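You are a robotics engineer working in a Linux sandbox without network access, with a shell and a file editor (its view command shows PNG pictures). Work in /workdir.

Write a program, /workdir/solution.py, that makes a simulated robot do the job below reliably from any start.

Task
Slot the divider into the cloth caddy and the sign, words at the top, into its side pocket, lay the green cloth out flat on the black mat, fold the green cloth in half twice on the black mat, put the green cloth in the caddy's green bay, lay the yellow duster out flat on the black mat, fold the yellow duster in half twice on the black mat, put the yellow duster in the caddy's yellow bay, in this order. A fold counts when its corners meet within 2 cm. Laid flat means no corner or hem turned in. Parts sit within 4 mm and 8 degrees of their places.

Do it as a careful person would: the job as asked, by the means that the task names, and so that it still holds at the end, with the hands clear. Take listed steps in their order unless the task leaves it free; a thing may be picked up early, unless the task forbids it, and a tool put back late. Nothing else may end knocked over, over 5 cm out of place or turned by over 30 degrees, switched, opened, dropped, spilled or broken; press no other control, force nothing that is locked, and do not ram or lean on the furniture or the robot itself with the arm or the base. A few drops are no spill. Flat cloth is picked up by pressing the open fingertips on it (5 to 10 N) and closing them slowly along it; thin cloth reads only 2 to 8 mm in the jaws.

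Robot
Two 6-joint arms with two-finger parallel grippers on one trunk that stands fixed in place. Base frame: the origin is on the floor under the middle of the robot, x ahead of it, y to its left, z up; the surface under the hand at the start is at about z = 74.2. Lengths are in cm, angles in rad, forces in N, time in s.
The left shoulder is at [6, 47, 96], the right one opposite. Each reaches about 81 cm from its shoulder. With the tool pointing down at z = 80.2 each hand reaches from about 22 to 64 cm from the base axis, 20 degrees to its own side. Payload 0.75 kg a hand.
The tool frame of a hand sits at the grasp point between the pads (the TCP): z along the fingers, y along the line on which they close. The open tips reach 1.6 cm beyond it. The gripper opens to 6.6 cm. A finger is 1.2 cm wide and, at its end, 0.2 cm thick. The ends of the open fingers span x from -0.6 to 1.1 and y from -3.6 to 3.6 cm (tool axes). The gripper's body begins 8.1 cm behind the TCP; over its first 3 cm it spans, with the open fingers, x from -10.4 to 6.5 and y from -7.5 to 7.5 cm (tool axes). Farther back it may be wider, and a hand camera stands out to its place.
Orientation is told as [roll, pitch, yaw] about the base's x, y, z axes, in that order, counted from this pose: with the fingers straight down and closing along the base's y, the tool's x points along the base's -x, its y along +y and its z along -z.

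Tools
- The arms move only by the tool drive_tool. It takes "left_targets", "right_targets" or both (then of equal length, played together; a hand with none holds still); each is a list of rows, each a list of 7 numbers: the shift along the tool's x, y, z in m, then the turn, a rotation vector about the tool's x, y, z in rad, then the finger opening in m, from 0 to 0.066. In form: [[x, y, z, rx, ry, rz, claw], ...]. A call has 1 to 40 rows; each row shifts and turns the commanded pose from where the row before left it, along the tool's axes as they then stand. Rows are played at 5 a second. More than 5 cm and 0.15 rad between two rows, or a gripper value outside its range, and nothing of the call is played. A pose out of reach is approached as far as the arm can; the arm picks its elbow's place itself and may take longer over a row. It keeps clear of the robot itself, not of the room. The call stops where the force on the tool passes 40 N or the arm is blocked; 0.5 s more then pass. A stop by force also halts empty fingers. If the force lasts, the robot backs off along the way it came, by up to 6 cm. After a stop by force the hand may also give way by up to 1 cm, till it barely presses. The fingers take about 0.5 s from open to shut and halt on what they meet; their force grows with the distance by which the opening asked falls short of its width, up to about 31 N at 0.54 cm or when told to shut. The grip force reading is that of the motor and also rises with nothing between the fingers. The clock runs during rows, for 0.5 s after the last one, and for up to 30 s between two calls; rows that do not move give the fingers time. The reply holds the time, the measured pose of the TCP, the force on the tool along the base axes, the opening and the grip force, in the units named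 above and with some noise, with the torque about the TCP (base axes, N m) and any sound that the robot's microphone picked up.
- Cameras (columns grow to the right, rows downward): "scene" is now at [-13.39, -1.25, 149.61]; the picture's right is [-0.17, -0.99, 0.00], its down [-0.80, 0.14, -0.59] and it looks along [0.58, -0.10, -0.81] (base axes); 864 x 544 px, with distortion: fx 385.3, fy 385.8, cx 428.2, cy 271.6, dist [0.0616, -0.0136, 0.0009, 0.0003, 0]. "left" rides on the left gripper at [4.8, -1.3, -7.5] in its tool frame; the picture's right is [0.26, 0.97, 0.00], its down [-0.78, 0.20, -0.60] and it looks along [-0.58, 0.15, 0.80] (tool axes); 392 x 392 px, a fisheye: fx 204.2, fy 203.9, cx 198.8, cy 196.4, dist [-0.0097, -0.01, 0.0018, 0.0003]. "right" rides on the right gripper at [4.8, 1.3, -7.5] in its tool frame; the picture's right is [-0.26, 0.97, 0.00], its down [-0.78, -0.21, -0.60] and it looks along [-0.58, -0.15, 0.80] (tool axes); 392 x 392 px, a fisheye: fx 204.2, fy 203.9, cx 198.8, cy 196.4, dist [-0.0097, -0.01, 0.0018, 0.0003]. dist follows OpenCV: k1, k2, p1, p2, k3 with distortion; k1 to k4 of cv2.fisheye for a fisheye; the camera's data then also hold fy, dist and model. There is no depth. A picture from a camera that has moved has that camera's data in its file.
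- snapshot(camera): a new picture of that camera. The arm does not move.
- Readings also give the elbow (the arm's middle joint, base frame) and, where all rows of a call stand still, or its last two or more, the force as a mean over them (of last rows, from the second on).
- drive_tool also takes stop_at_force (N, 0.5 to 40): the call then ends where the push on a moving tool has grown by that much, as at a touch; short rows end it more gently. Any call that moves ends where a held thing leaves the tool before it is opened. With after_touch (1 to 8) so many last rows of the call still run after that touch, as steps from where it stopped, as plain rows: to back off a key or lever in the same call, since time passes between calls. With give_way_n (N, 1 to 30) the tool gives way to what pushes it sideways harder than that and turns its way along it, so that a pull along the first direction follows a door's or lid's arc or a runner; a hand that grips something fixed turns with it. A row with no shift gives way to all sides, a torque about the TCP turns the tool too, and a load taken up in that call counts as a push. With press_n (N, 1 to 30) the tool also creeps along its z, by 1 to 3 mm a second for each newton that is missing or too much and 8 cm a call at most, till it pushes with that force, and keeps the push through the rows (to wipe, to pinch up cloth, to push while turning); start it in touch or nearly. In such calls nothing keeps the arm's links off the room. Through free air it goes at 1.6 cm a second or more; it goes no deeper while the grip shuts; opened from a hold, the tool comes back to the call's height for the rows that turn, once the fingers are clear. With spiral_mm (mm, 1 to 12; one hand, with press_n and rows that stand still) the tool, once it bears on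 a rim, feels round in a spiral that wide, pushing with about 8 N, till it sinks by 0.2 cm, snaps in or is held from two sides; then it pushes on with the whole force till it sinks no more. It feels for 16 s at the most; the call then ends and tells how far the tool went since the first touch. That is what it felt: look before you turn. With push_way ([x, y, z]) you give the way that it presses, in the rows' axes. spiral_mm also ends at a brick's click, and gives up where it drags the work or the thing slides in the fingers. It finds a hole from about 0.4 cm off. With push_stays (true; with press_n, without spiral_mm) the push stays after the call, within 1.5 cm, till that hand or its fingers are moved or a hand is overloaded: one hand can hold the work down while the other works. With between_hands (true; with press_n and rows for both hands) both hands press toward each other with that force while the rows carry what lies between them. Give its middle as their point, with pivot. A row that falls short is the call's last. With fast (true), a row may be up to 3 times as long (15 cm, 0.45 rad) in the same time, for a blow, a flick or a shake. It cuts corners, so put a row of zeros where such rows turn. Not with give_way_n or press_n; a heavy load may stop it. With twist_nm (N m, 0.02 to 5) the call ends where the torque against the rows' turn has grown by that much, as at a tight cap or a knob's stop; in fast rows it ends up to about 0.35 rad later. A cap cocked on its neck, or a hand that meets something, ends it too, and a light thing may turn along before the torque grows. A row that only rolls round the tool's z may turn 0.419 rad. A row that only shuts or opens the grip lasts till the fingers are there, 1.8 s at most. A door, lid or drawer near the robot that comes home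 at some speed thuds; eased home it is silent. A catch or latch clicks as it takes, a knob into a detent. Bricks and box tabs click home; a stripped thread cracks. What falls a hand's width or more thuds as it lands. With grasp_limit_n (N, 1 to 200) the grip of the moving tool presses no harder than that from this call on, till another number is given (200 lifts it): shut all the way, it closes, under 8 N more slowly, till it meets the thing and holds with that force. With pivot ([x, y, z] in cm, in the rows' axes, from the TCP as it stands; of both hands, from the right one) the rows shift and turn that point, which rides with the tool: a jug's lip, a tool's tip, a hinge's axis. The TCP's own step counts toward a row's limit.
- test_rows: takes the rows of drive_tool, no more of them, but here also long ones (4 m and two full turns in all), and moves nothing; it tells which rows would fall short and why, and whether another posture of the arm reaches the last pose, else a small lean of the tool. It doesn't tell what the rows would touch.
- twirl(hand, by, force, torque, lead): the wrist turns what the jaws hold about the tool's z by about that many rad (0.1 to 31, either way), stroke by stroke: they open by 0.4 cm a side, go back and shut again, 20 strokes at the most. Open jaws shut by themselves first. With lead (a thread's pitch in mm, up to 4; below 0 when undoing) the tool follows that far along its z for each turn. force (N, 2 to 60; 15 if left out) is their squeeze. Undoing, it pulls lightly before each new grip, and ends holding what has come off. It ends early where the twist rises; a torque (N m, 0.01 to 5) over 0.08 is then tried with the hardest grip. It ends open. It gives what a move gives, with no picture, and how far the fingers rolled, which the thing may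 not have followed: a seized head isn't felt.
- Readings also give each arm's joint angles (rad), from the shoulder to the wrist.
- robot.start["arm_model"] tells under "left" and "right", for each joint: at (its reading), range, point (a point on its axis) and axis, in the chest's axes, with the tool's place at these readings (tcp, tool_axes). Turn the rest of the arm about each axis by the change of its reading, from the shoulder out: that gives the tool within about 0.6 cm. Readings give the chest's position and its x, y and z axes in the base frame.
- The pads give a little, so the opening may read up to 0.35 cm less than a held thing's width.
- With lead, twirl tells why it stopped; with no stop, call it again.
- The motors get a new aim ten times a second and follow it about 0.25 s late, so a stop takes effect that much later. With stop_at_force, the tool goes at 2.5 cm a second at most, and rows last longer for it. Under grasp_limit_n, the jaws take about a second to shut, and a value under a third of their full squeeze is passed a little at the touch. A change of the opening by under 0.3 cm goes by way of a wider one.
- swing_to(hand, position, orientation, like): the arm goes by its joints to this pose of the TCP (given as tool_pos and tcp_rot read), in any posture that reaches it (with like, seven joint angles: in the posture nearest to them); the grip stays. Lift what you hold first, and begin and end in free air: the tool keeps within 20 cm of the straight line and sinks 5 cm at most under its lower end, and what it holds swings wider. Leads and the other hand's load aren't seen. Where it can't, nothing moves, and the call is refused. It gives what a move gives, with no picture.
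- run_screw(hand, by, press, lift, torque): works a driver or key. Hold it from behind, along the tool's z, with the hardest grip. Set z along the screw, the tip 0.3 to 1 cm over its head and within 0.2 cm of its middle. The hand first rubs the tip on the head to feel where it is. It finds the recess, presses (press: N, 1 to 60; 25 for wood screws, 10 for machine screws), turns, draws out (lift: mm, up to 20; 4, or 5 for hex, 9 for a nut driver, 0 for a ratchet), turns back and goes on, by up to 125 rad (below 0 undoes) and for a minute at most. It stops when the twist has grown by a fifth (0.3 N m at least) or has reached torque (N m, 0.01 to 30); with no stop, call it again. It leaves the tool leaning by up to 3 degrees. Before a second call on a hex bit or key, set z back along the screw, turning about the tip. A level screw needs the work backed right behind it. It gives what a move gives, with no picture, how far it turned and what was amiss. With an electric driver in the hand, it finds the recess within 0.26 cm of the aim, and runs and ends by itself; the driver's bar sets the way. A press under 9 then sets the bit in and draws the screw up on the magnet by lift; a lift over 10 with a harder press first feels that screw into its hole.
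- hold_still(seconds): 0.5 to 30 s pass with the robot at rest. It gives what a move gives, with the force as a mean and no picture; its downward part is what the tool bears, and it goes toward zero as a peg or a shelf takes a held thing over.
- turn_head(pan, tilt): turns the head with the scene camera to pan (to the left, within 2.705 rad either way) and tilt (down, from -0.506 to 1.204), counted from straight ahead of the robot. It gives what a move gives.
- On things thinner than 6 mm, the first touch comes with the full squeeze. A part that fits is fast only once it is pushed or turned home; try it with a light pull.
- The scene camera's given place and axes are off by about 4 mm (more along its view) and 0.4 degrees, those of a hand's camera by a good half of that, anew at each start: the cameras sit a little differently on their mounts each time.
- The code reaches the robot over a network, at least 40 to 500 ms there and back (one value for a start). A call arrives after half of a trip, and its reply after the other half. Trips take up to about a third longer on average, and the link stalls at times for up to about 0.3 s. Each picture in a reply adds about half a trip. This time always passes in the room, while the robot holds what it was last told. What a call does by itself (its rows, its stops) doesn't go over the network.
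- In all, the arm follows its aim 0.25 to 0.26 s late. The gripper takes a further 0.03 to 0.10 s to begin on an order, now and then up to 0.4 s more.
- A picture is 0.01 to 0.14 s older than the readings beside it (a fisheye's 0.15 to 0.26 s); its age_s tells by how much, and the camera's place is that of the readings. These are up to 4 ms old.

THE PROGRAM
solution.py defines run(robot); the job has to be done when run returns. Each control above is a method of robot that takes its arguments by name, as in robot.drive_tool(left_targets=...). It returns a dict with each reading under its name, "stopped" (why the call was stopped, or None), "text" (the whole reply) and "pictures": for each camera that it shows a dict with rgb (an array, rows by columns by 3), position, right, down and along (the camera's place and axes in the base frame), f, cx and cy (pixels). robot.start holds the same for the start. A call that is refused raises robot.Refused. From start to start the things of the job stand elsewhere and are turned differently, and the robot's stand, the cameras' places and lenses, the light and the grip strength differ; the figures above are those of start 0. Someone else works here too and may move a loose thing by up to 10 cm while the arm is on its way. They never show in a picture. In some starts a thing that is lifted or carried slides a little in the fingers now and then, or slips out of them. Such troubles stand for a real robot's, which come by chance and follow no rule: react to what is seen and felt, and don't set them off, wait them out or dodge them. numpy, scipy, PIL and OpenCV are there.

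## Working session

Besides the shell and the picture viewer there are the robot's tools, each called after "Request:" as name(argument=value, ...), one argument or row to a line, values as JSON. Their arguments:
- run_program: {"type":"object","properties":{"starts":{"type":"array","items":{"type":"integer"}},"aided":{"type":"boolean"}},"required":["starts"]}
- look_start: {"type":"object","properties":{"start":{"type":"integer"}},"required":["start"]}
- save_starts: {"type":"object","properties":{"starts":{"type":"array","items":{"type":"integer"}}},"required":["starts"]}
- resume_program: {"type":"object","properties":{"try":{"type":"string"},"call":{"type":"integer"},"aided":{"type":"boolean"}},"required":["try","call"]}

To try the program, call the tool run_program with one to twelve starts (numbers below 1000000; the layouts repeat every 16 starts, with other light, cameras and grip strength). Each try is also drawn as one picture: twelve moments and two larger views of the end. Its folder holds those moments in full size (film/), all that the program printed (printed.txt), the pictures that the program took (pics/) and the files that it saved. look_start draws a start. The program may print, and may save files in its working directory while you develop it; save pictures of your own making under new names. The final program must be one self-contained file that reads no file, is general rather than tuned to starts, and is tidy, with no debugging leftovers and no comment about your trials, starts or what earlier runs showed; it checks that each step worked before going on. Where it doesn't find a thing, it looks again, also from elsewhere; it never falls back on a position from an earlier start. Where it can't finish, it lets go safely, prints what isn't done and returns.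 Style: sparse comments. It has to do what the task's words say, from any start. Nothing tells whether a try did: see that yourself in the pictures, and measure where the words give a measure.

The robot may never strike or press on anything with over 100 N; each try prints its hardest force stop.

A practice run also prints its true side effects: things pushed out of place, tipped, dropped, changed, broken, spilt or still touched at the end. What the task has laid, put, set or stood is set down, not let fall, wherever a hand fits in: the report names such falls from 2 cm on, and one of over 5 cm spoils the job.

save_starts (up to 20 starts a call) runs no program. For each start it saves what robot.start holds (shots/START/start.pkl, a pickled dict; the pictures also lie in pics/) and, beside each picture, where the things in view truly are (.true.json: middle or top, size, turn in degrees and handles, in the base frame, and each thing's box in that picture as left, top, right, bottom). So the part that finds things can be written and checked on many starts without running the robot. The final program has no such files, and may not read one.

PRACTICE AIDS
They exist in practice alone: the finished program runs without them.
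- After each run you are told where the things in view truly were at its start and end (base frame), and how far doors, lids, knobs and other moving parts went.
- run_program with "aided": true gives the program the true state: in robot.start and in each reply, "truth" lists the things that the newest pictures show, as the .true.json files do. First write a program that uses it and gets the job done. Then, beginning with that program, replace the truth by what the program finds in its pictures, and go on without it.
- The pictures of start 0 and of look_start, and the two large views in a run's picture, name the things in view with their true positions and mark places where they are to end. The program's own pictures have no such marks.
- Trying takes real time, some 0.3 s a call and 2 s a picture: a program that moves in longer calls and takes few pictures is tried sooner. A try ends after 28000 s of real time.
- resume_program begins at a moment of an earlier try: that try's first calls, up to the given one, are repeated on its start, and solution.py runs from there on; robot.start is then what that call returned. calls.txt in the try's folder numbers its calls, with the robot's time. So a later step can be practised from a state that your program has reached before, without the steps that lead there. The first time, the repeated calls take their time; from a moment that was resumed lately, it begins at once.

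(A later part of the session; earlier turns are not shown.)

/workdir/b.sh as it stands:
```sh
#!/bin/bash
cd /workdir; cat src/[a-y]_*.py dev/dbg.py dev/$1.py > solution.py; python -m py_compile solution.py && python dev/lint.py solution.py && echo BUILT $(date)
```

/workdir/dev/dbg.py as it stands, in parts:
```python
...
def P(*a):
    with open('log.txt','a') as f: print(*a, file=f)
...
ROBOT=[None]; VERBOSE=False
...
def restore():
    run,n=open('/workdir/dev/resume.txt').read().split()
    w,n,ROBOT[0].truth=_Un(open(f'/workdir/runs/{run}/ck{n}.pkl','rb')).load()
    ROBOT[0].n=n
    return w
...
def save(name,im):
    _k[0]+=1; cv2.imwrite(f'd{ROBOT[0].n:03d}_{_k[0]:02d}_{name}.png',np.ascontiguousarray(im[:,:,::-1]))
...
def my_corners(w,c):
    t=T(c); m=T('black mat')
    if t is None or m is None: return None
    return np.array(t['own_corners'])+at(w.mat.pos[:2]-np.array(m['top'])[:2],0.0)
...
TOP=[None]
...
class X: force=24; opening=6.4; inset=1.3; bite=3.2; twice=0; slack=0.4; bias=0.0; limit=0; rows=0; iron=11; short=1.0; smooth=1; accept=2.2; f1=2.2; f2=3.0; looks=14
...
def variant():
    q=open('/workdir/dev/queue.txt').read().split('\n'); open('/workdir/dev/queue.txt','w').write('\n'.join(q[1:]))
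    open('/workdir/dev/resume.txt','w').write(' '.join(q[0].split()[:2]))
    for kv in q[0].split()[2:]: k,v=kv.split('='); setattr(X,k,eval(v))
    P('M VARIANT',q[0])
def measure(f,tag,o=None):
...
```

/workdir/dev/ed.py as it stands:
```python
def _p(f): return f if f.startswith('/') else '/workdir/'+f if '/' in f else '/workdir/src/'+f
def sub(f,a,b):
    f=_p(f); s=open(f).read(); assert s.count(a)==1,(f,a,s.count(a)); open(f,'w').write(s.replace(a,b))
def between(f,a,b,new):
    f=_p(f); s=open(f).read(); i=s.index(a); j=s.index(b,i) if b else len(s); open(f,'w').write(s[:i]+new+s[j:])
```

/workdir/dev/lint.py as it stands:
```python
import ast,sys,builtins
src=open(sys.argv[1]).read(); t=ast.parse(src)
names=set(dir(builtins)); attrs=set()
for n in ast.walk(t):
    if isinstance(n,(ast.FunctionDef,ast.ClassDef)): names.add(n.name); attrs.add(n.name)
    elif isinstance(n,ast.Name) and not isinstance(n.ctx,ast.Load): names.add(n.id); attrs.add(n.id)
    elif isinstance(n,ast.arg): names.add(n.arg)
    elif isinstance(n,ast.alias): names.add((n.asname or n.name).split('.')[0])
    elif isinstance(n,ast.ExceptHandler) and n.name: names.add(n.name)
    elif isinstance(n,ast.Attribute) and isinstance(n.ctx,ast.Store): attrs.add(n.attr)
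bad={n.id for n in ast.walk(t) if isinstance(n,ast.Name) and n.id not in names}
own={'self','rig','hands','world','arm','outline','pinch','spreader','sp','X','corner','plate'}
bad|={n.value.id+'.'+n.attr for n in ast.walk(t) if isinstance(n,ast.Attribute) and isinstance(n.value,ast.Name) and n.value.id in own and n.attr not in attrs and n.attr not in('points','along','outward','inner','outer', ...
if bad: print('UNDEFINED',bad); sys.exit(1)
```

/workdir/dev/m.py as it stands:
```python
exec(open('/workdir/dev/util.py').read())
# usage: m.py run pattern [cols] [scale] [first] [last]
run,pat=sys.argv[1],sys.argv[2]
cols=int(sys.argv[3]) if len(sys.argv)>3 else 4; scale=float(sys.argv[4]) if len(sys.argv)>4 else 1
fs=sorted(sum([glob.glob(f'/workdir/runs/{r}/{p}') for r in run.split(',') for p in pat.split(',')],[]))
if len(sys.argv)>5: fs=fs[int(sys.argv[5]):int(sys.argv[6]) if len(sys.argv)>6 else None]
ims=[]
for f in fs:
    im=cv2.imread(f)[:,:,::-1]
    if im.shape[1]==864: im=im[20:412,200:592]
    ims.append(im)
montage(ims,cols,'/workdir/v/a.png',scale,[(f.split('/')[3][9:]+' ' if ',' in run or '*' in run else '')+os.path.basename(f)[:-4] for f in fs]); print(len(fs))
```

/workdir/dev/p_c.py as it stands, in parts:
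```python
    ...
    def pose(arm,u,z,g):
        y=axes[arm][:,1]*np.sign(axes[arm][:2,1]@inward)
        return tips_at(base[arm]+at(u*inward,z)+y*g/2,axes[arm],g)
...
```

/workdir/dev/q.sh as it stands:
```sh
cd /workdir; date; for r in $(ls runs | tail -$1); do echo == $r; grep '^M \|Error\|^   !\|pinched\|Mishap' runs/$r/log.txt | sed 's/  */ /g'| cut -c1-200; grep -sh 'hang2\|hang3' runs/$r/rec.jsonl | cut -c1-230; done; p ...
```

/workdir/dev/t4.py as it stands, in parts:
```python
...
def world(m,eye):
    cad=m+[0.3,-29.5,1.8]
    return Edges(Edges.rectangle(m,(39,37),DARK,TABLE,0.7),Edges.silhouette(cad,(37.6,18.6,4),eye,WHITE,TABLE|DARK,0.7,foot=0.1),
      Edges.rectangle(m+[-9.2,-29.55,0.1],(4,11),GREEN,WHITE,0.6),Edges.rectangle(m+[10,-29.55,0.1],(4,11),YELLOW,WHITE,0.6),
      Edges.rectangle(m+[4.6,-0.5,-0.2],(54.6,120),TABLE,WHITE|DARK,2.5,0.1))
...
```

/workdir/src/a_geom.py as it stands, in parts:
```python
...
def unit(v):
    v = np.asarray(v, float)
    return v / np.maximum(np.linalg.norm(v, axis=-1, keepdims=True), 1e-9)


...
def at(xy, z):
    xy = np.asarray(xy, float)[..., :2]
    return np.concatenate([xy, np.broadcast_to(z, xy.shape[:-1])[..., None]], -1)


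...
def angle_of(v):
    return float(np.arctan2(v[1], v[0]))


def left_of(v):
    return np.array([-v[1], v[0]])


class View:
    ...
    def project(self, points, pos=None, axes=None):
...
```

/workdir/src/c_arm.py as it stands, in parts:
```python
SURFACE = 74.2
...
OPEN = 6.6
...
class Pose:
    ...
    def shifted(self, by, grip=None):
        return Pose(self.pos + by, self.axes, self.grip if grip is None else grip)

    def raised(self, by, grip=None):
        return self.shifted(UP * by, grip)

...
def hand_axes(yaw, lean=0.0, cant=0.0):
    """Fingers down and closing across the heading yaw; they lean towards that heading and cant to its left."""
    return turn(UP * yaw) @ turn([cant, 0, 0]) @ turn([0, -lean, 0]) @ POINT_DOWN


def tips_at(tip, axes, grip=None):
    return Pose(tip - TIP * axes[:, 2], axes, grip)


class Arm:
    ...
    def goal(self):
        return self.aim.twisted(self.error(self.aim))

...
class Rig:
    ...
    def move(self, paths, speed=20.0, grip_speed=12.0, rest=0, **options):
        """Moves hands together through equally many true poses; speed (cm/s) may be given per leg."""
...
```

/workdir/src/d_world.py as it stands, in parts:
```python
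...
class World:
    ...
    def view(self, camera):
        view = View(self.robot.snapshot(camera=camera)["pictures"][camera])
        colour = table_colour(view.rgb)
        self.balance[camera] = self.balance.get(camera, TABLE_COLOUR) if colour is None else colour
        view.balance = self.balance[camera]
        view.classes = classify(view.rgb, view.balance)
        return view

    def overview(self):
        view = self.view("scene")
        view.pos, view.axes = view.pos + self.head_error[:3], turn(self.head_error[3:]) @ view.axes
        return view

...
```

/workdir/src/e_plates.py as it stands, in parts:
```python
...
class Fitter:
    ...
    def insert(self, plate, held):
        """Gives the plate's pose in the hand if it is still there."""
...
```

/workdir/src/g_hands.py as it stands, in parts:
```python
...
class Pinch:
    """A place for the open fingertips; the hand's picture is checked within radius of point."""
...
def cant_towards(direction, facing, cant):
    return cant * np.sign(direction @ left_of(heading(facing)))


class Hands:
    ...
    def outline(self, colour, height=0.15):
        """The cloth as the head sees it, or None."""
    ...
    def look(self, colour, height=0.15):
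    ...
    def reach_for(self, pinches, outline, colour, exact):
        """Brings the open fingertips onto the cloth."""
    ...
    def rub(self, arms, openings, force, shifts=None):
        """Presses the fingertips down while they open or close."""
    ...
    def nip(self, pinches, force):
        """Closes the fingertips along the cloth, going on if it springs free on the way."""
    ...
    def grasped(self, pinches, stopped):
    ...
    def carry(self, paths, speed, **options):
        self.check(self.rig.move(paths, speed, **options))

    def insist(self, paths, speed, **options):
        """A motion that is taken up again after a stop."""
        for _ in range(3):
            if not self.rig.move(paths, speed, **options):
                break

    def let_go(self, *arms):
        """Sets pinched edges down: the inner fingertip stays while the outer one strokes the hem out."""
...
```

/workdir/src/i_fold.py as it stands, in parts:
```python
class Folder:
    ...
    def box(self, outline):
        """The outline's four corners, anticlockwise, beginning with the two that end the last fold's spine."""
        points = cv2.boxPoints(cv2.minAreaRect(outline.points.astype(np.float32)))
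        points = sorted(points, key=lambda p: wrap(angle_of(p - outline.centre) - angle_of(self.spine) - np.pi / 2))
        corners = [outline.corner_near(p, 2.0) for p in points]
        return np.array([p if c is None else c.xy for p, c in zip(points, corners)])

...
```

```bash
cd /workdir && bash dev/q.sh 2 'd*_s_*.png' 6 0.85 | grep -v "box"
```

```text
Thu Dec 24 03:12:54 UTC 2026
== 069_start68
M VARIANT 036_start68 200 go=1
M slack 2.0475617801085293 low 4.2150721110978395
 pinched left 0.42 at [45.62 3.52] [-1.36 -0.27 -0.14] [ 7.85 -4.65 1.47] 336.9
M spine 210 w [0.42, 4.47] [[0.0, 0.1, 0.0], [0.8, 0.3, 0.0], [-0.1, 0.0, 0.0], [-0.1, 0.1, -0.1]] tips [[11.2, -3.0, 3.1], [4.2, -42.2, 19.9]]
M slacks 2.6 0.9 1.2 gap 2.1 [ 0.56 -0.1 -0.82]
M s0 215 w [0.4, 4.97] [[-0.1, 0.1, 0.0], [1.0, 0.4, 0.1], [-0.1, 0.1, 0.0], [-0.1, 0.1, -0.1]] tips [[10.8, -3.1, 3.9], [0.6, 0.5, 4.7]]
M slacks 2.9 0.4 0.6 gap 1.2 [ 0.54 -0.18 -0.83]
M s1 221 w [0.4, 4.97] [[-0.1, 0.1, 0.0], [1.3, 0.3, 0.0], [-0.1, 0.1, 0.0], [-0.1, 0.1, -0.1]] tips [[10.0, -4.6, 5.4], [0.2, -0.4, 4.8]]
M slacks 3.0 0.8 1.1 gap 0.9 [ 0.54 -0.18 -0.83]
M s2 226 w [0.4, 4.97] [[-0.1, 0.1, 0.0], [1.6, 0.2, 0.1], [-0.1, 0.1, 0.0], [-0.1, 0.1, -0.1]] tips [[9.6, -5.2, 6.3], [-0.0, -1.0, 4.2]]
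M slacks 3.7 0.3 0.4 gap 0.6 [ 0.47 -0.24 -0.85]
M s3 232 w [0.4, 4.97] [[-0.1, 0.2, 0.0], [1.8, 0.1, 0.3], [-0.1, 0.1, 0.0], [-0.1, 0.1, -0.1]] tips [[8.0, -6.2, 8.1], [-0.4, -1.1, 4.7]]
M in 237 w [0.4, 4.97] [[0.2, -0.1, 0.0], [2.1, -0.2, 0.1], [-0.1, 0.1, 0.0], [-0.1, 0.1, -0.1]] tips [[8.0, -6.2, 8.2], [1.8, -2.8, 1.3]]
M shut 240 w [0.4, 0.8] [[0.0, -1.1, 0.6], [1.3, -1.7, 0.7], [-0.8, 1.3, 0.0], [-0.9, 1.5, -0.1]] tips [[8.0, -6.2, 8.2], [1.8, -3.0, 1.2]]
M up 243 w [0.4, 0.8] [[0.0, -1.2, 5.1], [1.3, -1.7, 5.2], [-1.0, 2.2, 0.0], [-1.1, 2.4, -0.1]] tips [[8.0, -6.2, 8.2], [1.9, -3.0, 5.7]]
== 070_start60
M VARIANT 034_start60 329 go=1
M slack 1.9383100043854178 low 4.2150721110978395
 pinched left 0.22 at [47.82 7.94] [-1.34 -0.17 -0.02] [ 8.01 -4.51 0.12] 643.4
M spine 340 w [0.22, 4.49] [[0.0, 0.0, 0.0], [0.0, 0.0, 0.0], [0.0, 0.0, 0.0], [0.0, 0.0, 0.0]] tips [[11.3, -1.5, 3.6], [2.4, -45.1, 19.0]]
M slacks 2.1 1.0 1.4 gap 3.5 [ 0.61 0.11 -0.79]
M s0 345 w [0.22, 4.98] [[0.3, 0.2, 0.0], [0.3, 0.2, 0.0], [0.0, 0.1, 0.0], [0.0, 0.1, 0.0]] tips [[10.7, -2.6, 3.8], [1.4, 1.6, 3.8]]
M slacks 2.5 0.9 1.0 gap 1.0 [ 0.54 0.06 -0.84]
M s1 351 w [0.22, 4.98] [[0.3, 0.2, 0.0], [0.3, 0.2, -0.1], [0.0, 0.1, 0.0], [0.0, 0.1, 0.0]] tips [[9.8, -4.0, 5.3], [0.9, 0.6, 3.7]]
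M slacks 2.7 1.1 1.1 gap 1.5 [ 0.58 0.04 -0.81]
M s2 357 w [0.22, 4.98] [[0.3, 0.2, 0.0], [0.3, 0.1, -0.3], [0.0, 0.1, 0.0], [0.0, 0.1, 0.0]] tips [[9.5, -4.6, 6.4], [0.4, 0.1, 3.5]]
M slacks 3.5 1.1 1.0 gap 0.6 [ 0.51 0.01 -0.86]
M s3 362 w [0.22, 4.98] [[0.3, 0.1, 0.0], [0.3, 0.1, -0.2], [0.0, 0.1, 0.0], [0.0, 0.1, 0.0]] tips [[7.8, -5.5, 8.0], [0.2, -0.1, 3.6]]
M in 367 w [0.22, 5.04] [[0.4, 0.0, 0.0], [0.4, 0.0, 0.0], [0.0, 0.1, 0.0], [0.0, 0.1, 0.0]] tips [[7.8, -5.5, 8.1], [1.5, -1.4, 1.2]]
M shut 370 w [0.22, 0.22] [[1.3, 0.5, 0.0], [1.4, -0.6, 0.0], [-0.2, 0.4, 0.0], [-0.4, 0.8, 0.0]] tips [[7.8, -5.6, 8.3], [2.7, -2.0, 1.0]]
M up 373 w [0.22, 0.22] [[0.8, 0.4, 0.0], [1.5, -0.8, 3.5], [-0.2, 0.4, 0.0], [-0.5, 1.1, -0.1]] tips [[7.8, -5.6, 8.3], [2.6, -2.4, 4.8]]
24
```

View /workdir/v/a.png

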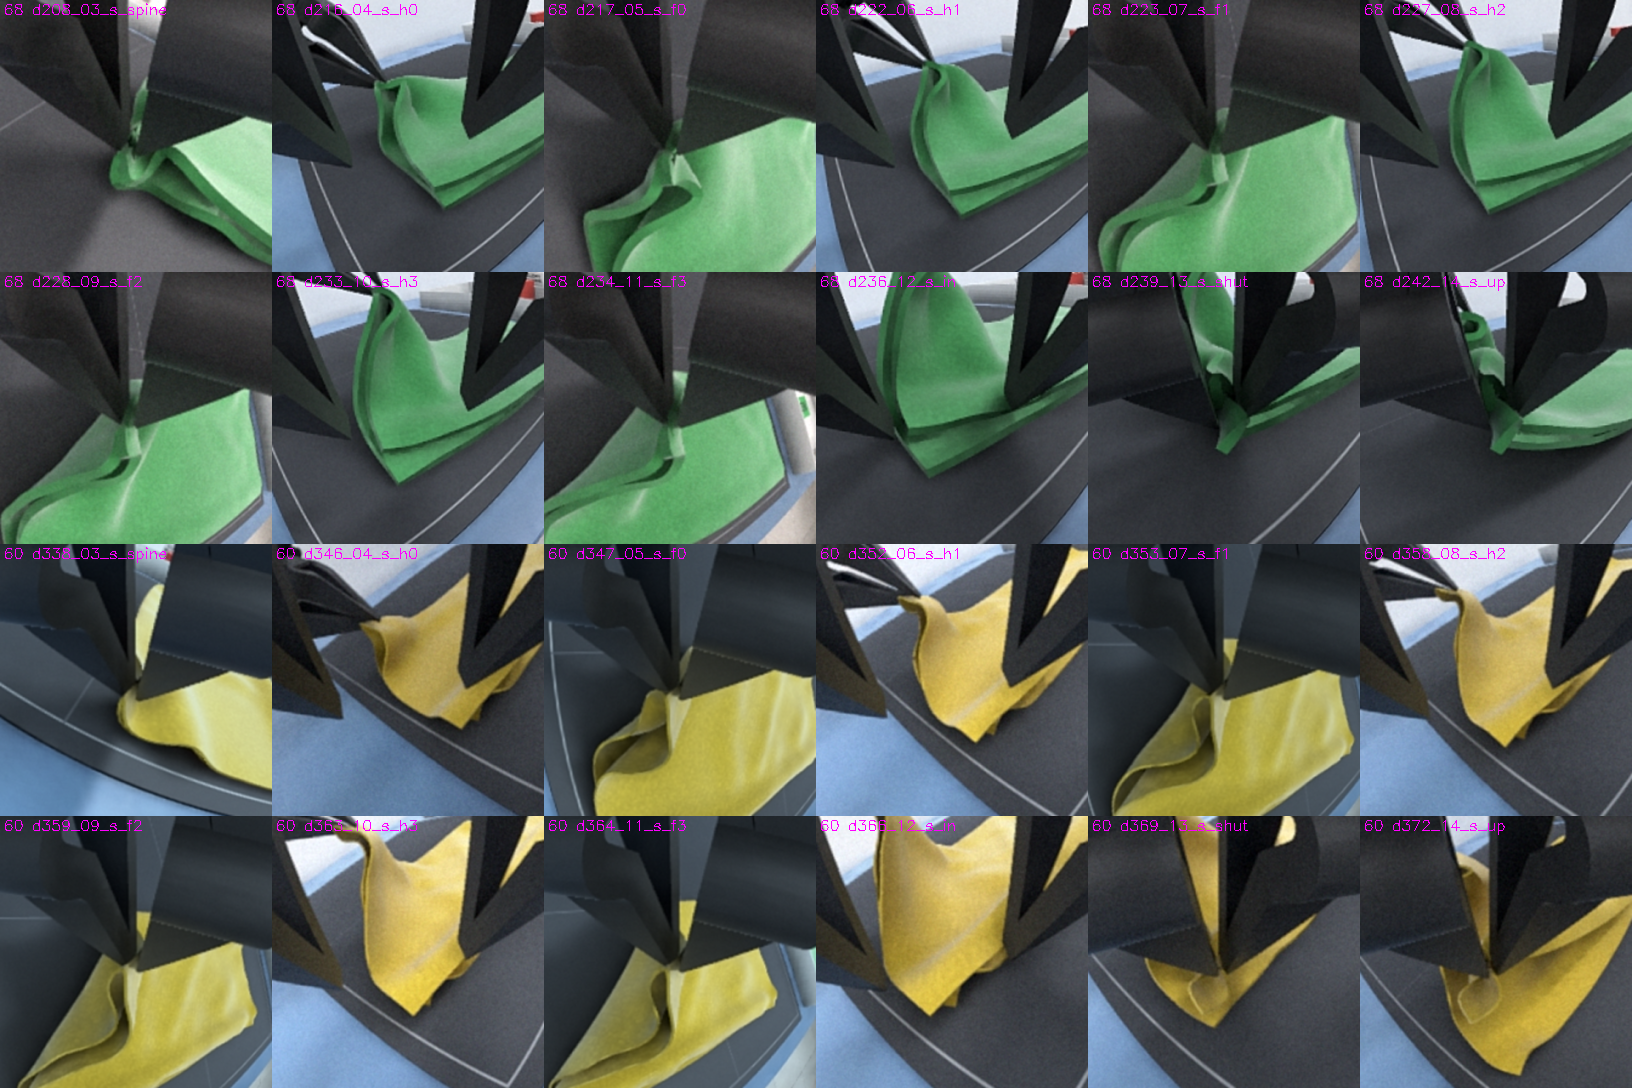

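```bash
cd /workdir && cat > dev/p_v.py <<'EOF'
X.d=(2.0,2.7); X.force=11; X.f1=8; X.lean=0.1; X.up=12
def zs(f,tag):
    f.world.overview(); f.world.last=None; c=my_corners(f.world,f.colour)
    P('M  ',tag,ROBOT[0].n,'w',[a.width for a in f.rig.arms],np.round(c[f.order]-f.c0,1).tolist(),'tips',[np.round(a.pose.tip-at(f.c0[k],SURFACE),1).tolist() for a,k in zip(f.rig.arms,(0,2))]); return c[f.order]
def shot(f,arm,tag):
    v=f.world.view(arm.name); c=v.project(arm.read.tip).astype(int); save('s_'+tag,cv2.resize(v.rgb[max(c[1]-110,0):c[1]+70,c[0]-90:c[0]+90][::-1,::-1],(320,320),interpolation=cv2.INTER_CUBIC))
def both(f,tag):
    zs(f,tag)
    for a in f.rig.arms: shot(f,a,tag)
def fold_v(self,outline):
    hands,rig=self.hands,self.rig; th=self.thickness
    c=my_corners(self.world,self.colour); k=np.argsort(-c[:,1]); self.order=sorted(k[:2],key=lambda i:c[i,2])+sorted(k[2:],key=lambda i:c[i,2]); self.c0=c[self.order]
    corners=self.box(outline); P('M   true',np.round(self.c0-at(corners[[2,2,3,3]],SURFACE),1).tolist())
    pinches=[]
    for arm,corner,end,other,d in zip(rig.arms,corners[[2,3]],corners[[1,0]],corners[[3,2]],X.d):
        diag=unit(unit(end-corner)+unit(other-corner))
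        tip=at(corner+d*diag,SURFACE)
        pinches.append(Pinch(arm,tips_at(tip,hand_axes(angle_of(diag),X.lean),OPEN),corner,5.5))
    hands.reach_for(pinches,outline,self.colour,False); both(self,'down')
    hands.grasped(pinches,hands.nip(pinches,X.force)); both(self,'nip')
    hands.carry({p.arm:p.pose.raised(X.up,0.0) for p in pinches},10,rest=2); both(self,'high')
    hands.carry({p.arm:[p.pose.shifted(np.array([-2,p.arm.side*1.0,3]),0.0),p.pose.shifted(np.array([-2,p.arm.side*1.0,-0.1]),0.0)] for p in pinches},6,rest=2); zs(self,'back')
    hands.held.clear()
    hands.rub(rig.arms,np.r_[0,0,np.linspace(0,6,9),6],X.f1); both(self,'open')
    hands.insist({a:a.goal.raised(4.0) for a in rig.arms},8); both(self,'up')
@guarded
def run(robot):
    variant(); f=restore(); TOP[0]=f; h=f.hands; colour=f.colour
    o=h.look(colour,0.15+f.thickness); measure(f,'f1',o)
    fold_v(f,o)
EOF
./b.sh p_v; printf '036_start68 200\n034_start60 329\n' > dev/queue.txt
```

```text
BUILT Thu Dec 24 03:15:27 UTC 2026
```

Request:
resume_program(
  try="036_start68",
  call=200,
  aided=true,
)

```text
start 68: the program ran to its end; ended at 342 s after 12 calls; force stops 0; side effects: wipes green is still touched; picture: runs/071_start68/film.png
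truly, at the start (base frame, cm): red divider middle [50.3, -5.5, 76.7], turned -102.0 degrees; white sign middle [47.7, -19.6, 77.7], turned -121.0 degrees; green cloth middle [38.2, 26.6, 76.8], its own corners [[44.0, 34.7, 75.1], [35.5, 30.0, 74.3], [30.8, 21.4, 74.3], [45.0, 33.8, 75.9]], 20% lying open; black mat top [47.7, -6.5, 74.2], turned -90.0 degrees; caddy's green bay top [38.4, -36.0, 74.4], turned -90.0 degrees; yellow duster middle [56.7, 24.0, 75.5], its own corners [[58.2, 31.0, 74.1], [60.7, 19.9, 74.1], [59.5, 19.0, 77.2], [52.8, 35.1, 74.2]], 31% lying open; caddy's yellow bay top [57.6, -36.0, 74.4], turned -90.0 degrees; cloth caddy middle [48.0, -37.0, 76.0], turned -90.0 degrees
truly, at the end (base frame, cm): red divider middle [48.1, -36.1, 76.9], turned -90.0 degrees; white sign middle [48.0, -46.5, 77.9], turned -180.0 degrees; green cloth middle [37.6, -9.4, 75.0], its own corners [[30.6, -22.3, 76.6], [32.1, 3.5, 75.7], [32.2, 3.8, 74.5], [31.3, -21.8, 75.1]], 45% lying open; black mat top [47.7, -6.5, 74.2], turned -90.0 degrees; caddy's green bay top [38.4, -36.1, 74.4], turned -90.0 degrees; yellow duster middle [56.7, 24.0, 75.5], its own corners [[58.2, 31.0, 74.1], [60.7, 19.9, 74.1], [59.5, 19.0, 77.2], [52.8, 35.1, 74.2]], 31% lying open; caddy's yellow bay top [57.6, -36.1, 74.4], turned -90.0 degrees; cloth caddy middle [48.0, -37.1, 76.0], turned -90.0 degrees
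CRASH
```

Request:
resume_program(
  try="034_start60",
  call=329,
  aided=true,
)

```text
start 60: the program ran to its end; ended at 685 s after 32 calls; force stops 0; side effects: none; picture: runs/072_start60/film.png
truly, at the start (base frame, cm): red divider middle [54.9, -1.1, 76.7], turned -95.0 degrees; white sign middle [53.3, -18.8, 77.7], turned -119.0 degrees; green cloth middle [38.3, 17.8, 76.9], its own corners [[44.6, 23.9, 74.6], [36.1, 20.5, 74.3], [30.8, 12.3, 74.5], [44.4, 26.4, 77.9]], 19% lying open; black mat top [47.7, -6.5, 74.2], turned -90.0 degrees; caddy's green bay top [38.4, -36.0, 74.4], turned -90.0 degrees; yellow duster middle [56.7, 24.0, 75.5], its own corners [[58.2, 31.0, 74.1], [60.7, 20.0, 74.1], [59.5, 19.0, 77.2], [52.7, 35.1, 74.2]], 31% lying open; caddy's yellow bay top [57.6, -36.0, 74.4], turned -90.0 degrees; cloth caddy middle [48.0, -37.0, 76.0], turned -90.0 degrees
truly, at the end (base frame, cm): red divider middle [48.0, -35.9, 76.9], turned -90.0 degrees; white sign middle [48.1, -46.3, 77.9], turned -180.0 degrees; green cloth middle [38.2, -35.4, 75.6], its own corners [[30.3, -29.3, 75.9], [33.1, -27.3, 75.1], [33.6, -27.6, 74.7], [31.9, -29.3, 74.7]], 29% lying open; black mat top [47.7, -6.5, 74.2], turned -90.0 degrees; caddy's green bay top [38.4, -36.0, 74.4], turned -90.0 degrees; yellow duster middle [37.3, -4.0, 75.2], its own corners [[32.8, -17.5, 75.2], [32.9, -17.0, 75.8], [32.2, 8.5, 74.5], [32.0, 9.1, 74.3]], 38% lying open; cloth caddy middle [48.0, -37.0, 76.0], turned -90.0 degrees
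```

```bash
cd /workdir && bash dev/q.sh 2 'd*_s_*.png' 5 0.9 | grep -v "box"
```

```text
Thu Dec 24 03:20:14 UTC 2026
== 071_start68
M VARIANT 036_start68 200
M true [[-0.0, 0.0, 0.3], [-0.3, -0.3, 1.0], [-0.1, 0.6, 0.3], [-0.3, 0.5, 0.9]]
M down 208 w [6.6, 6.53] [[0.0, 0.0, 0.0], [0.1, 0.0, 0.0], [0.0, 0.0, 0.0], [0.0, 0.0, -0.1]] tips [[1.4, -1.7, 0.1], [2.1, 2.0, 0.5]]
 pinched left 0.0 at [32.24 6.29] [-0.2 0.19 -0.06] [-0.9 1.5 11.9] 341.7
 pinched right 0.8 at [ 31.39 -21.84] [-0.55 0.19 0.39] [-1.7 1.9 12. ] 341.7
 raise Mishap("the cloth slipped" if lost else stopped)
<run_path>.Mishap: the cloth slipped
== 072_start60
M VARIANT 034_start60 329
M true [[-0.4, -1.1, 0.1], [-0.7, -0.0, 1.0], [-0.3, -0.0, 0.1], [-0.8, 1.8, 0.5]]
M down 338 w [6.58, 6.57] [[-0.1, 0.2, 0.0], [0.0, -0.1, -0.6], [0.1, 0.3, 0.0], [0.2, 0.4, 0.2]] tips [[2.2, -0.6, 0.3], [2.3, 2.1, 0.1]]
 pinched left 0.25 at [34.77 10. ] [-0.47 -0.98 0.28] [-2. -2. 8.1] 669.1
 pinched right 0.31 at [ 35.08 -18.02] [-0.39 0.85 0.19] [-0.7 4.6 9. ] 669.1
M nip 344 w [0.25, 0.29] [[0.2, -0.3, 3.1], [-0.1, -1.1, 3.7], [0.4, 1.7, 3.5], [1.3, 0.5, 4.1]] tips [[1.3, -1.8, 2.8], [1.6, 3.0, 2.6]]
M high 348 w [0.24, 0.29] [[0.1, 0.0, 12.3], [-0.3, -0.8, 12.9], [0.4, 1.6, 12.9], [1.4, 0.4, 13.4]] tips [[1.2, -1.5, 12.1], [1.7, 2.8, 12.0]]
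M back 352 w [0.24, 0.29] [[-1.9, 0.2, 0.8], [-2.2, -0.6, 1.4], [-1.6, 1.4, 1.3], [-0.6, 0.2, 1.9]] tips [[-0.7, -1.3, 0.7], [-0.3, 2.7, 0.4]]
M open 355 w [6.01, 6.02] [[-2.0, -0.1, -0.1], [-1.1, -2.3, -0.8], [-1.9, 0.8, 1.4], [-1.2, -0.2, 1.4]] tips [[0.1, 0.8, 0.2], [0.4, 0.8, 0.2]]
M up 359 w [6.03, 6.03] [[-2.5, 0.0, 0.0], [-2.0, -1.7, -0.7], [-2.1, 0.3, 0.9], [-1.5, -1.0, 1.1]] tips [[0.1, 0.7, 4.4], [0.3, 0.7, 4.3]]
12
```

View /workdir/v/a.png

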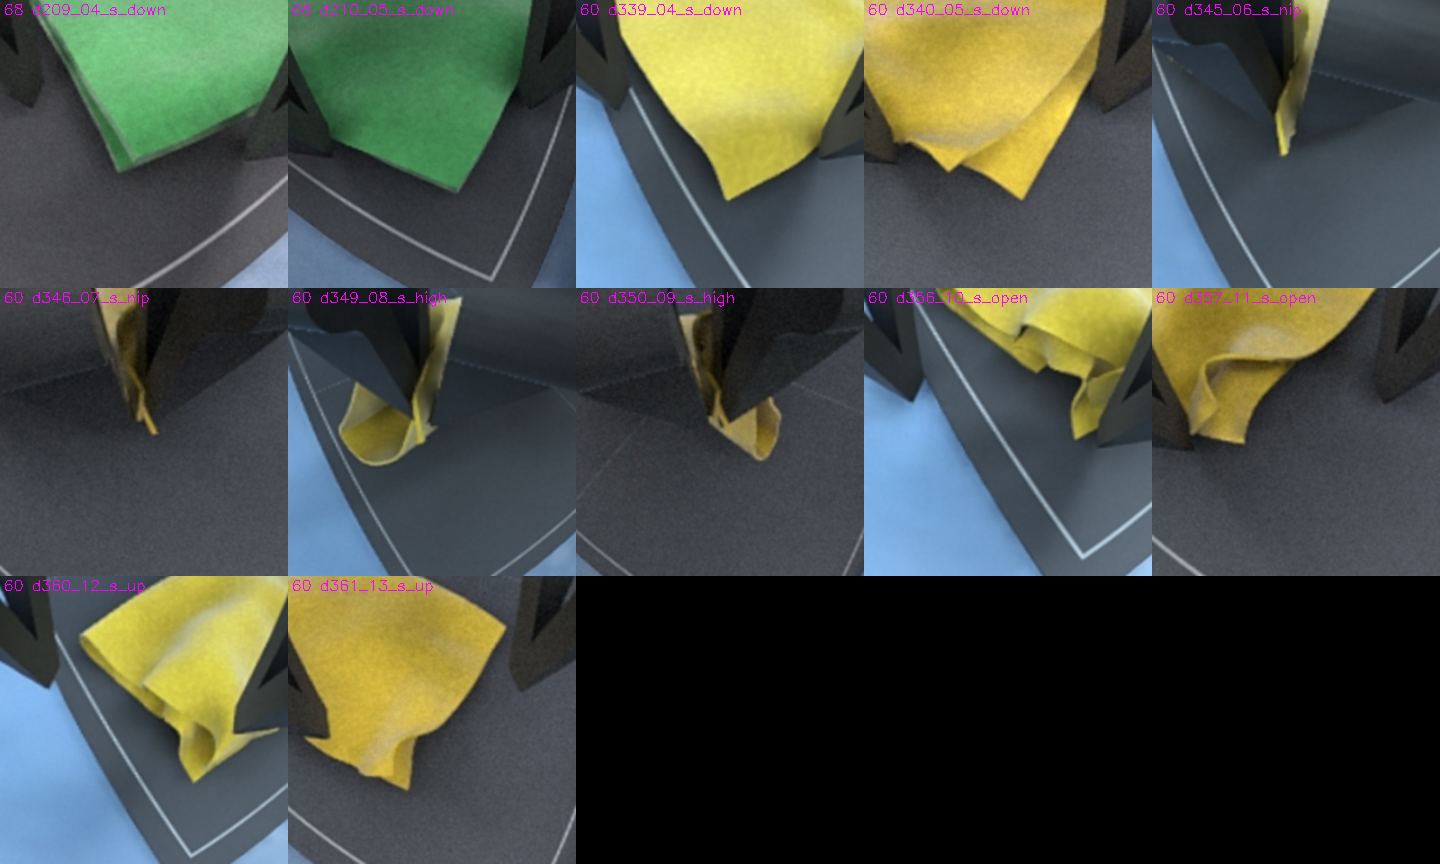

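```bash
cd /workdir && python - <<'EOF'
import sys; sys.path.insert(0,'dev')
from ed import *
between('dev/p_v.py',"    pinches=[]\n","@guarded","""    pinches=[]; ways={}
    for arm,corner,end,other,b,cant in zip(rig.arms,corners[[2,3]],corners[[1,0]],corners[[3,2]],X.b,X.c):
        o=unit(corner-other); u=left_of(o)*np.sign(left_of(o)@(end-corner)); g=b+2.0; yaw=angle_of(-o)
        rim=outline.rim(corner-X.ins*o,u)
        tip=at(rim+u*(b-g/2*np.cos(cant)),SURFACE+g/2*np.sin(cant)+0.05)
        p=Pinch(arm,tips_at(tip,hand_axes(yaw,X.lean,cant_towards(u,yaw,cant)),g),corner,5.5,-o); p.bite=b; p.outer=-np.sign(u@p.pose.axes[:2,1]); p.u=u; p.c=cant; pinches.append(p)
    hands.reach_for(pinches,outline,self.colour,False); both(self,'down')
    paths={}
    for p in pinches:
        g=p.pose.grip; step=at(p.u*np.cos(p.c),-np.sin(p.c)); s=p.pose.raised(-X.deep)
        paths[p.arm]=[s.shifted(step*X.lead),s.shifted(step*(X.lead+(g-p.bite)/2),p.bite),s.shifted(step*(X.lead+(g-p.bite)/2)+at(p.u,0.0)*p.bite/2,0.0)]
    stopped=rig.move(paths,3,grip_speed=2.0,rest=2)
    hands.grasped(pinches,stopped); both(self,'nip')
    hands.carry({p.arm:p.pose.shifted(np.array([4,0,X.up]),0.0) for p in pinches},10,rest=2); both(self,'high')
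    hands.carry({p.arm:[p.pose.shifted(np.array([1.5,0,3]),0.0),p.pose.shifted(np.array([0.5,0,0.8]),0.0)] for p in pinches},6,rest=2); zs(self,'back')
    hands.let_go(*rig.arms); both(self,'up')
""")
sub('dev/p_v.py',"X.d=(2.0,2.7);","X.b=(2.4,2.4); X.c=(0.4,0.24); X.ins=1.6; X.deep=0.5; X.lead=0.4;")
sub('dev/p_v.py',"X.up=12","X.up=10")
EOF
./b.sh p_v; printf '036_start68 200\n034_start60 329 c=(0.3,0.14)\n' > dev/queue.txt
```

```text
BUILT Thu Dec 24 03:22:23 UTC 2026
```

Request:
resume_program(
  try="036_start68",
  call=200,
  aided=true,
)

```text
start 68: the program ran to its end; ended at 338 s after 12 calls; force stops 1, the hardest at 46 N; side effects: wipes green is still touched; picture: runs/073_start68/film.png
truly, at the start (base frame, cm): red divider middle [50.3, -5.5, 76.7], turned -102.0 degrees; white sign middle [47.7, -19.6, 77.7], turned -121.0 degrees; green cloth middle [38.2, 26.6, 76.8], its own corners [[44.0, 34.7, 75.1], [35.5, 30.0, 74.3], [30.8, 21.4, 74.3], [45.0, 33.8, 75.9]], 20% lying open; black mat top [47.7, -6.5, 74.2], turned -90.0 degrees; caddy's green bay top [38.4, -36.0, 74.4], turned -90.0 degrees; yellow duster middle [56.7, 24.0, 75.5], its own corners [[58.2, 31.0, 74.1], [60.7, 19.9, 74.1], [59.5, 19.0, 77.2], [52.8, 35.1, 74.2]], 31% lying open; caddy's yellow bay top [57.6, -36.0, 74.4], turned -90.0 degrees; cloth caddy middle [48.0, -37.0, 76.0], turned -90.0 degrees
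truly, at the end (base frame, cm): red divider middle [48.1, -36.1, 76.9], turned -90.0 degrees; white sign middle [48.0, -46.5, 77.9], turned -180.0 degrees; green cloth middle [37.4, -8.3, 74.8], its own corners [[30.1, -21.7, 75.0], [32.0, 5.5, 75.1], [32.3, 5.8, 74.5], [30.3, -21.6, 74.5]], 51% lying open; black mat top [47.7, -6.5, 74.2], turned -90.0 degrees; yellow duster middle [56.7, 24.0, 75.5], its own corners [[58.2, 31.0, 74.1], [60.7, 19.9, 74.1], [59.5, 19.0, 77.2], [52.8, 35.1, 74.2]], 31% lying open; caddy's yellow bay top [57.6, -36.1, 74.4], turned -90.0 degrees; cloth caddy middle [48.0, -37.1, 76.0], turned -90.0 degrees
CRASH
```

Request:
resume_program(
  try="034_start60",
  call=329,
  aided=true,
)

```text
start 60: the program ran to its end; ended at 642 s after 11 calls; force stops 1, the hardest at 40 N; side effects: wipes yellow is still touched; picture: runs/074_start60/film.png
truly, at the start (base frame, cm): red divider middle [54.9, -1.1, 76.7], turned -95.0 degrees; white sign middle [53.3, -18.8, 77.7], turned -119.0 degrees; green cloth middle [38.3, 17.8, 76.9], its own corners [[44.6, 23.9, 74.6], [36.1, 20.5, 74.3], [30.8, 12.3, 74.5], [44.4, 26.4, 77.9]], 19% lying open; black mat top [47.7, -6.5, 74.2], turned -90.0 degrees; caddy's green bay top [38.4, -36.0, 74.4], turned -90.0 degrees; yellow duster middle [56.7, 24.0, 75.5], its own corners [[58.2, 31.0, 74.1], [60.7, 20.0, 74.1], [59.5, 19.0, 77.2], [52.7, 35.1, 74.2]], 31% lying open; caddy's yellow bay top [57.6, -36.0, 74.4], turned -90.0 degrees; cloth caddy middle [48.0, -37.0, 76.0], turned -90.0 degrees
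truly, at the end (base frame, cm): red divider middle [48.0, -35.9, 76.9], turned -90.0 degrees; white sign middle [48.1, -46.3, 77.9], turned -180.0 degrees; green cloth middle [38.2, -35.4, 75.6], its own corners [[30.3, -29.3, 75.9], [33.1, -27.3, 75.1], [33.6, -27.6, 74.7], [31.9, -29.3, 74.7]], 29% lying open; black mat top [47.7, -6.5, 74.2], turned -90.0 degrees; caddy's green bay top [38.4, -36.0, 74.4], turned -90.0 degrees; yellow duster middle [40.7, -3.6, 74.5], its own corners [[34.8, -17.8, 74.3], [34.1, -15.8, 74.4], [34.0, 10.1, 74.8], [34.5, 9.1, 74.3]], 50% lying open; cloth caddy middle [48.0, -37.0, 76.0], turned -90.0 degrees
CRASH
```

```bash
cd /workdir && bash dev/q.sh 2 'd*_s_*.png' 4 1.0 | grep -v "box"
```

```text
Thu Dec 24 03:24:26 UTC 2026
== 073_start68
M VARIANT 036_start68 200
M true [[-0.0, 0.0, 0.3], [-0.3, -0.3, 1.0], [-0.1, 0.6, 0.3], [-0.3, 0.5, 0.9]]
M down 209 w [4.5, 4.53] [[0.0, 0.0, 0.0], [0.0, 0.0, 0.0], [0.0, 0.0, 0.0], [0.0, 0.0, -0.1]] tips [[0.0, -1.6, 1.0], [0.2, 1.5, 0.8]]
 ! 212 337.4 ['stopped in row 5 (right hand): the force on the tool passed its limit at 46 N (the readings are from after the stop); the commanded pose is now the measured one']
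 pinched left 3.12 at [32.24 6.29] [ 0.08 -0.15 -0.27] [-2.3 0.7 4.6] 337.4
 pinched right 3.48 at [ 31.39 -21.84] [-0.51 0.03 0.05] [-2.6 -0.6 4.5] 337.4
 raise Mishap("the cloth slipped" if lost else stopped)
<run_path>.Mishap: stopped in row 5 (right hand): the force on the tool passed its limit at 46 N (the readings are from after the stop); the commanded pose is now the measured one
== 074_start60
M VARIANT 034_start60 329 c=(0.3,0.14)
M true [[-0.4, -1.1, 0.1], [-0.7, -0.0, 1.0], [-0.3, -0.0, 0.1], [-0.8, 1.8, 0.5]]
M down 337 w [4.47, 4.51] [[0.0, 0.0, 0.0], [0.0, 0.0, 0.0], [0.0, 0.0, 0.0], [0.0, 0.0, 0.0]] tips [[0.4, -0.6, 0.9], [0.1, 1.5, 0.4]]
 ! 340 641.7 ['stopped in row 6 (left hand): the force on the tool passed its limit at 40 N (the readings are from after the stop); the commanded pose is now the measured one']
 pinched left 2.79 at [34.77 10. ] [-0.26 -0.17 -0.11] [-2.3 0.4 4. ] 641.7
 pinched right 2.79 at [ 35.08 -18.02] [-0.74 0.03 -0.08] [-1.5 0.1 7.1] 641.7
 raise Mishap("the cloth slipped" if lost else stopped)
<run_path>.Mishap: stopped in row 6 (left hand): the force on the tool passed its limit at 40 N (the readings are from after the stop); the commanded pose is now the measured one
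4
```

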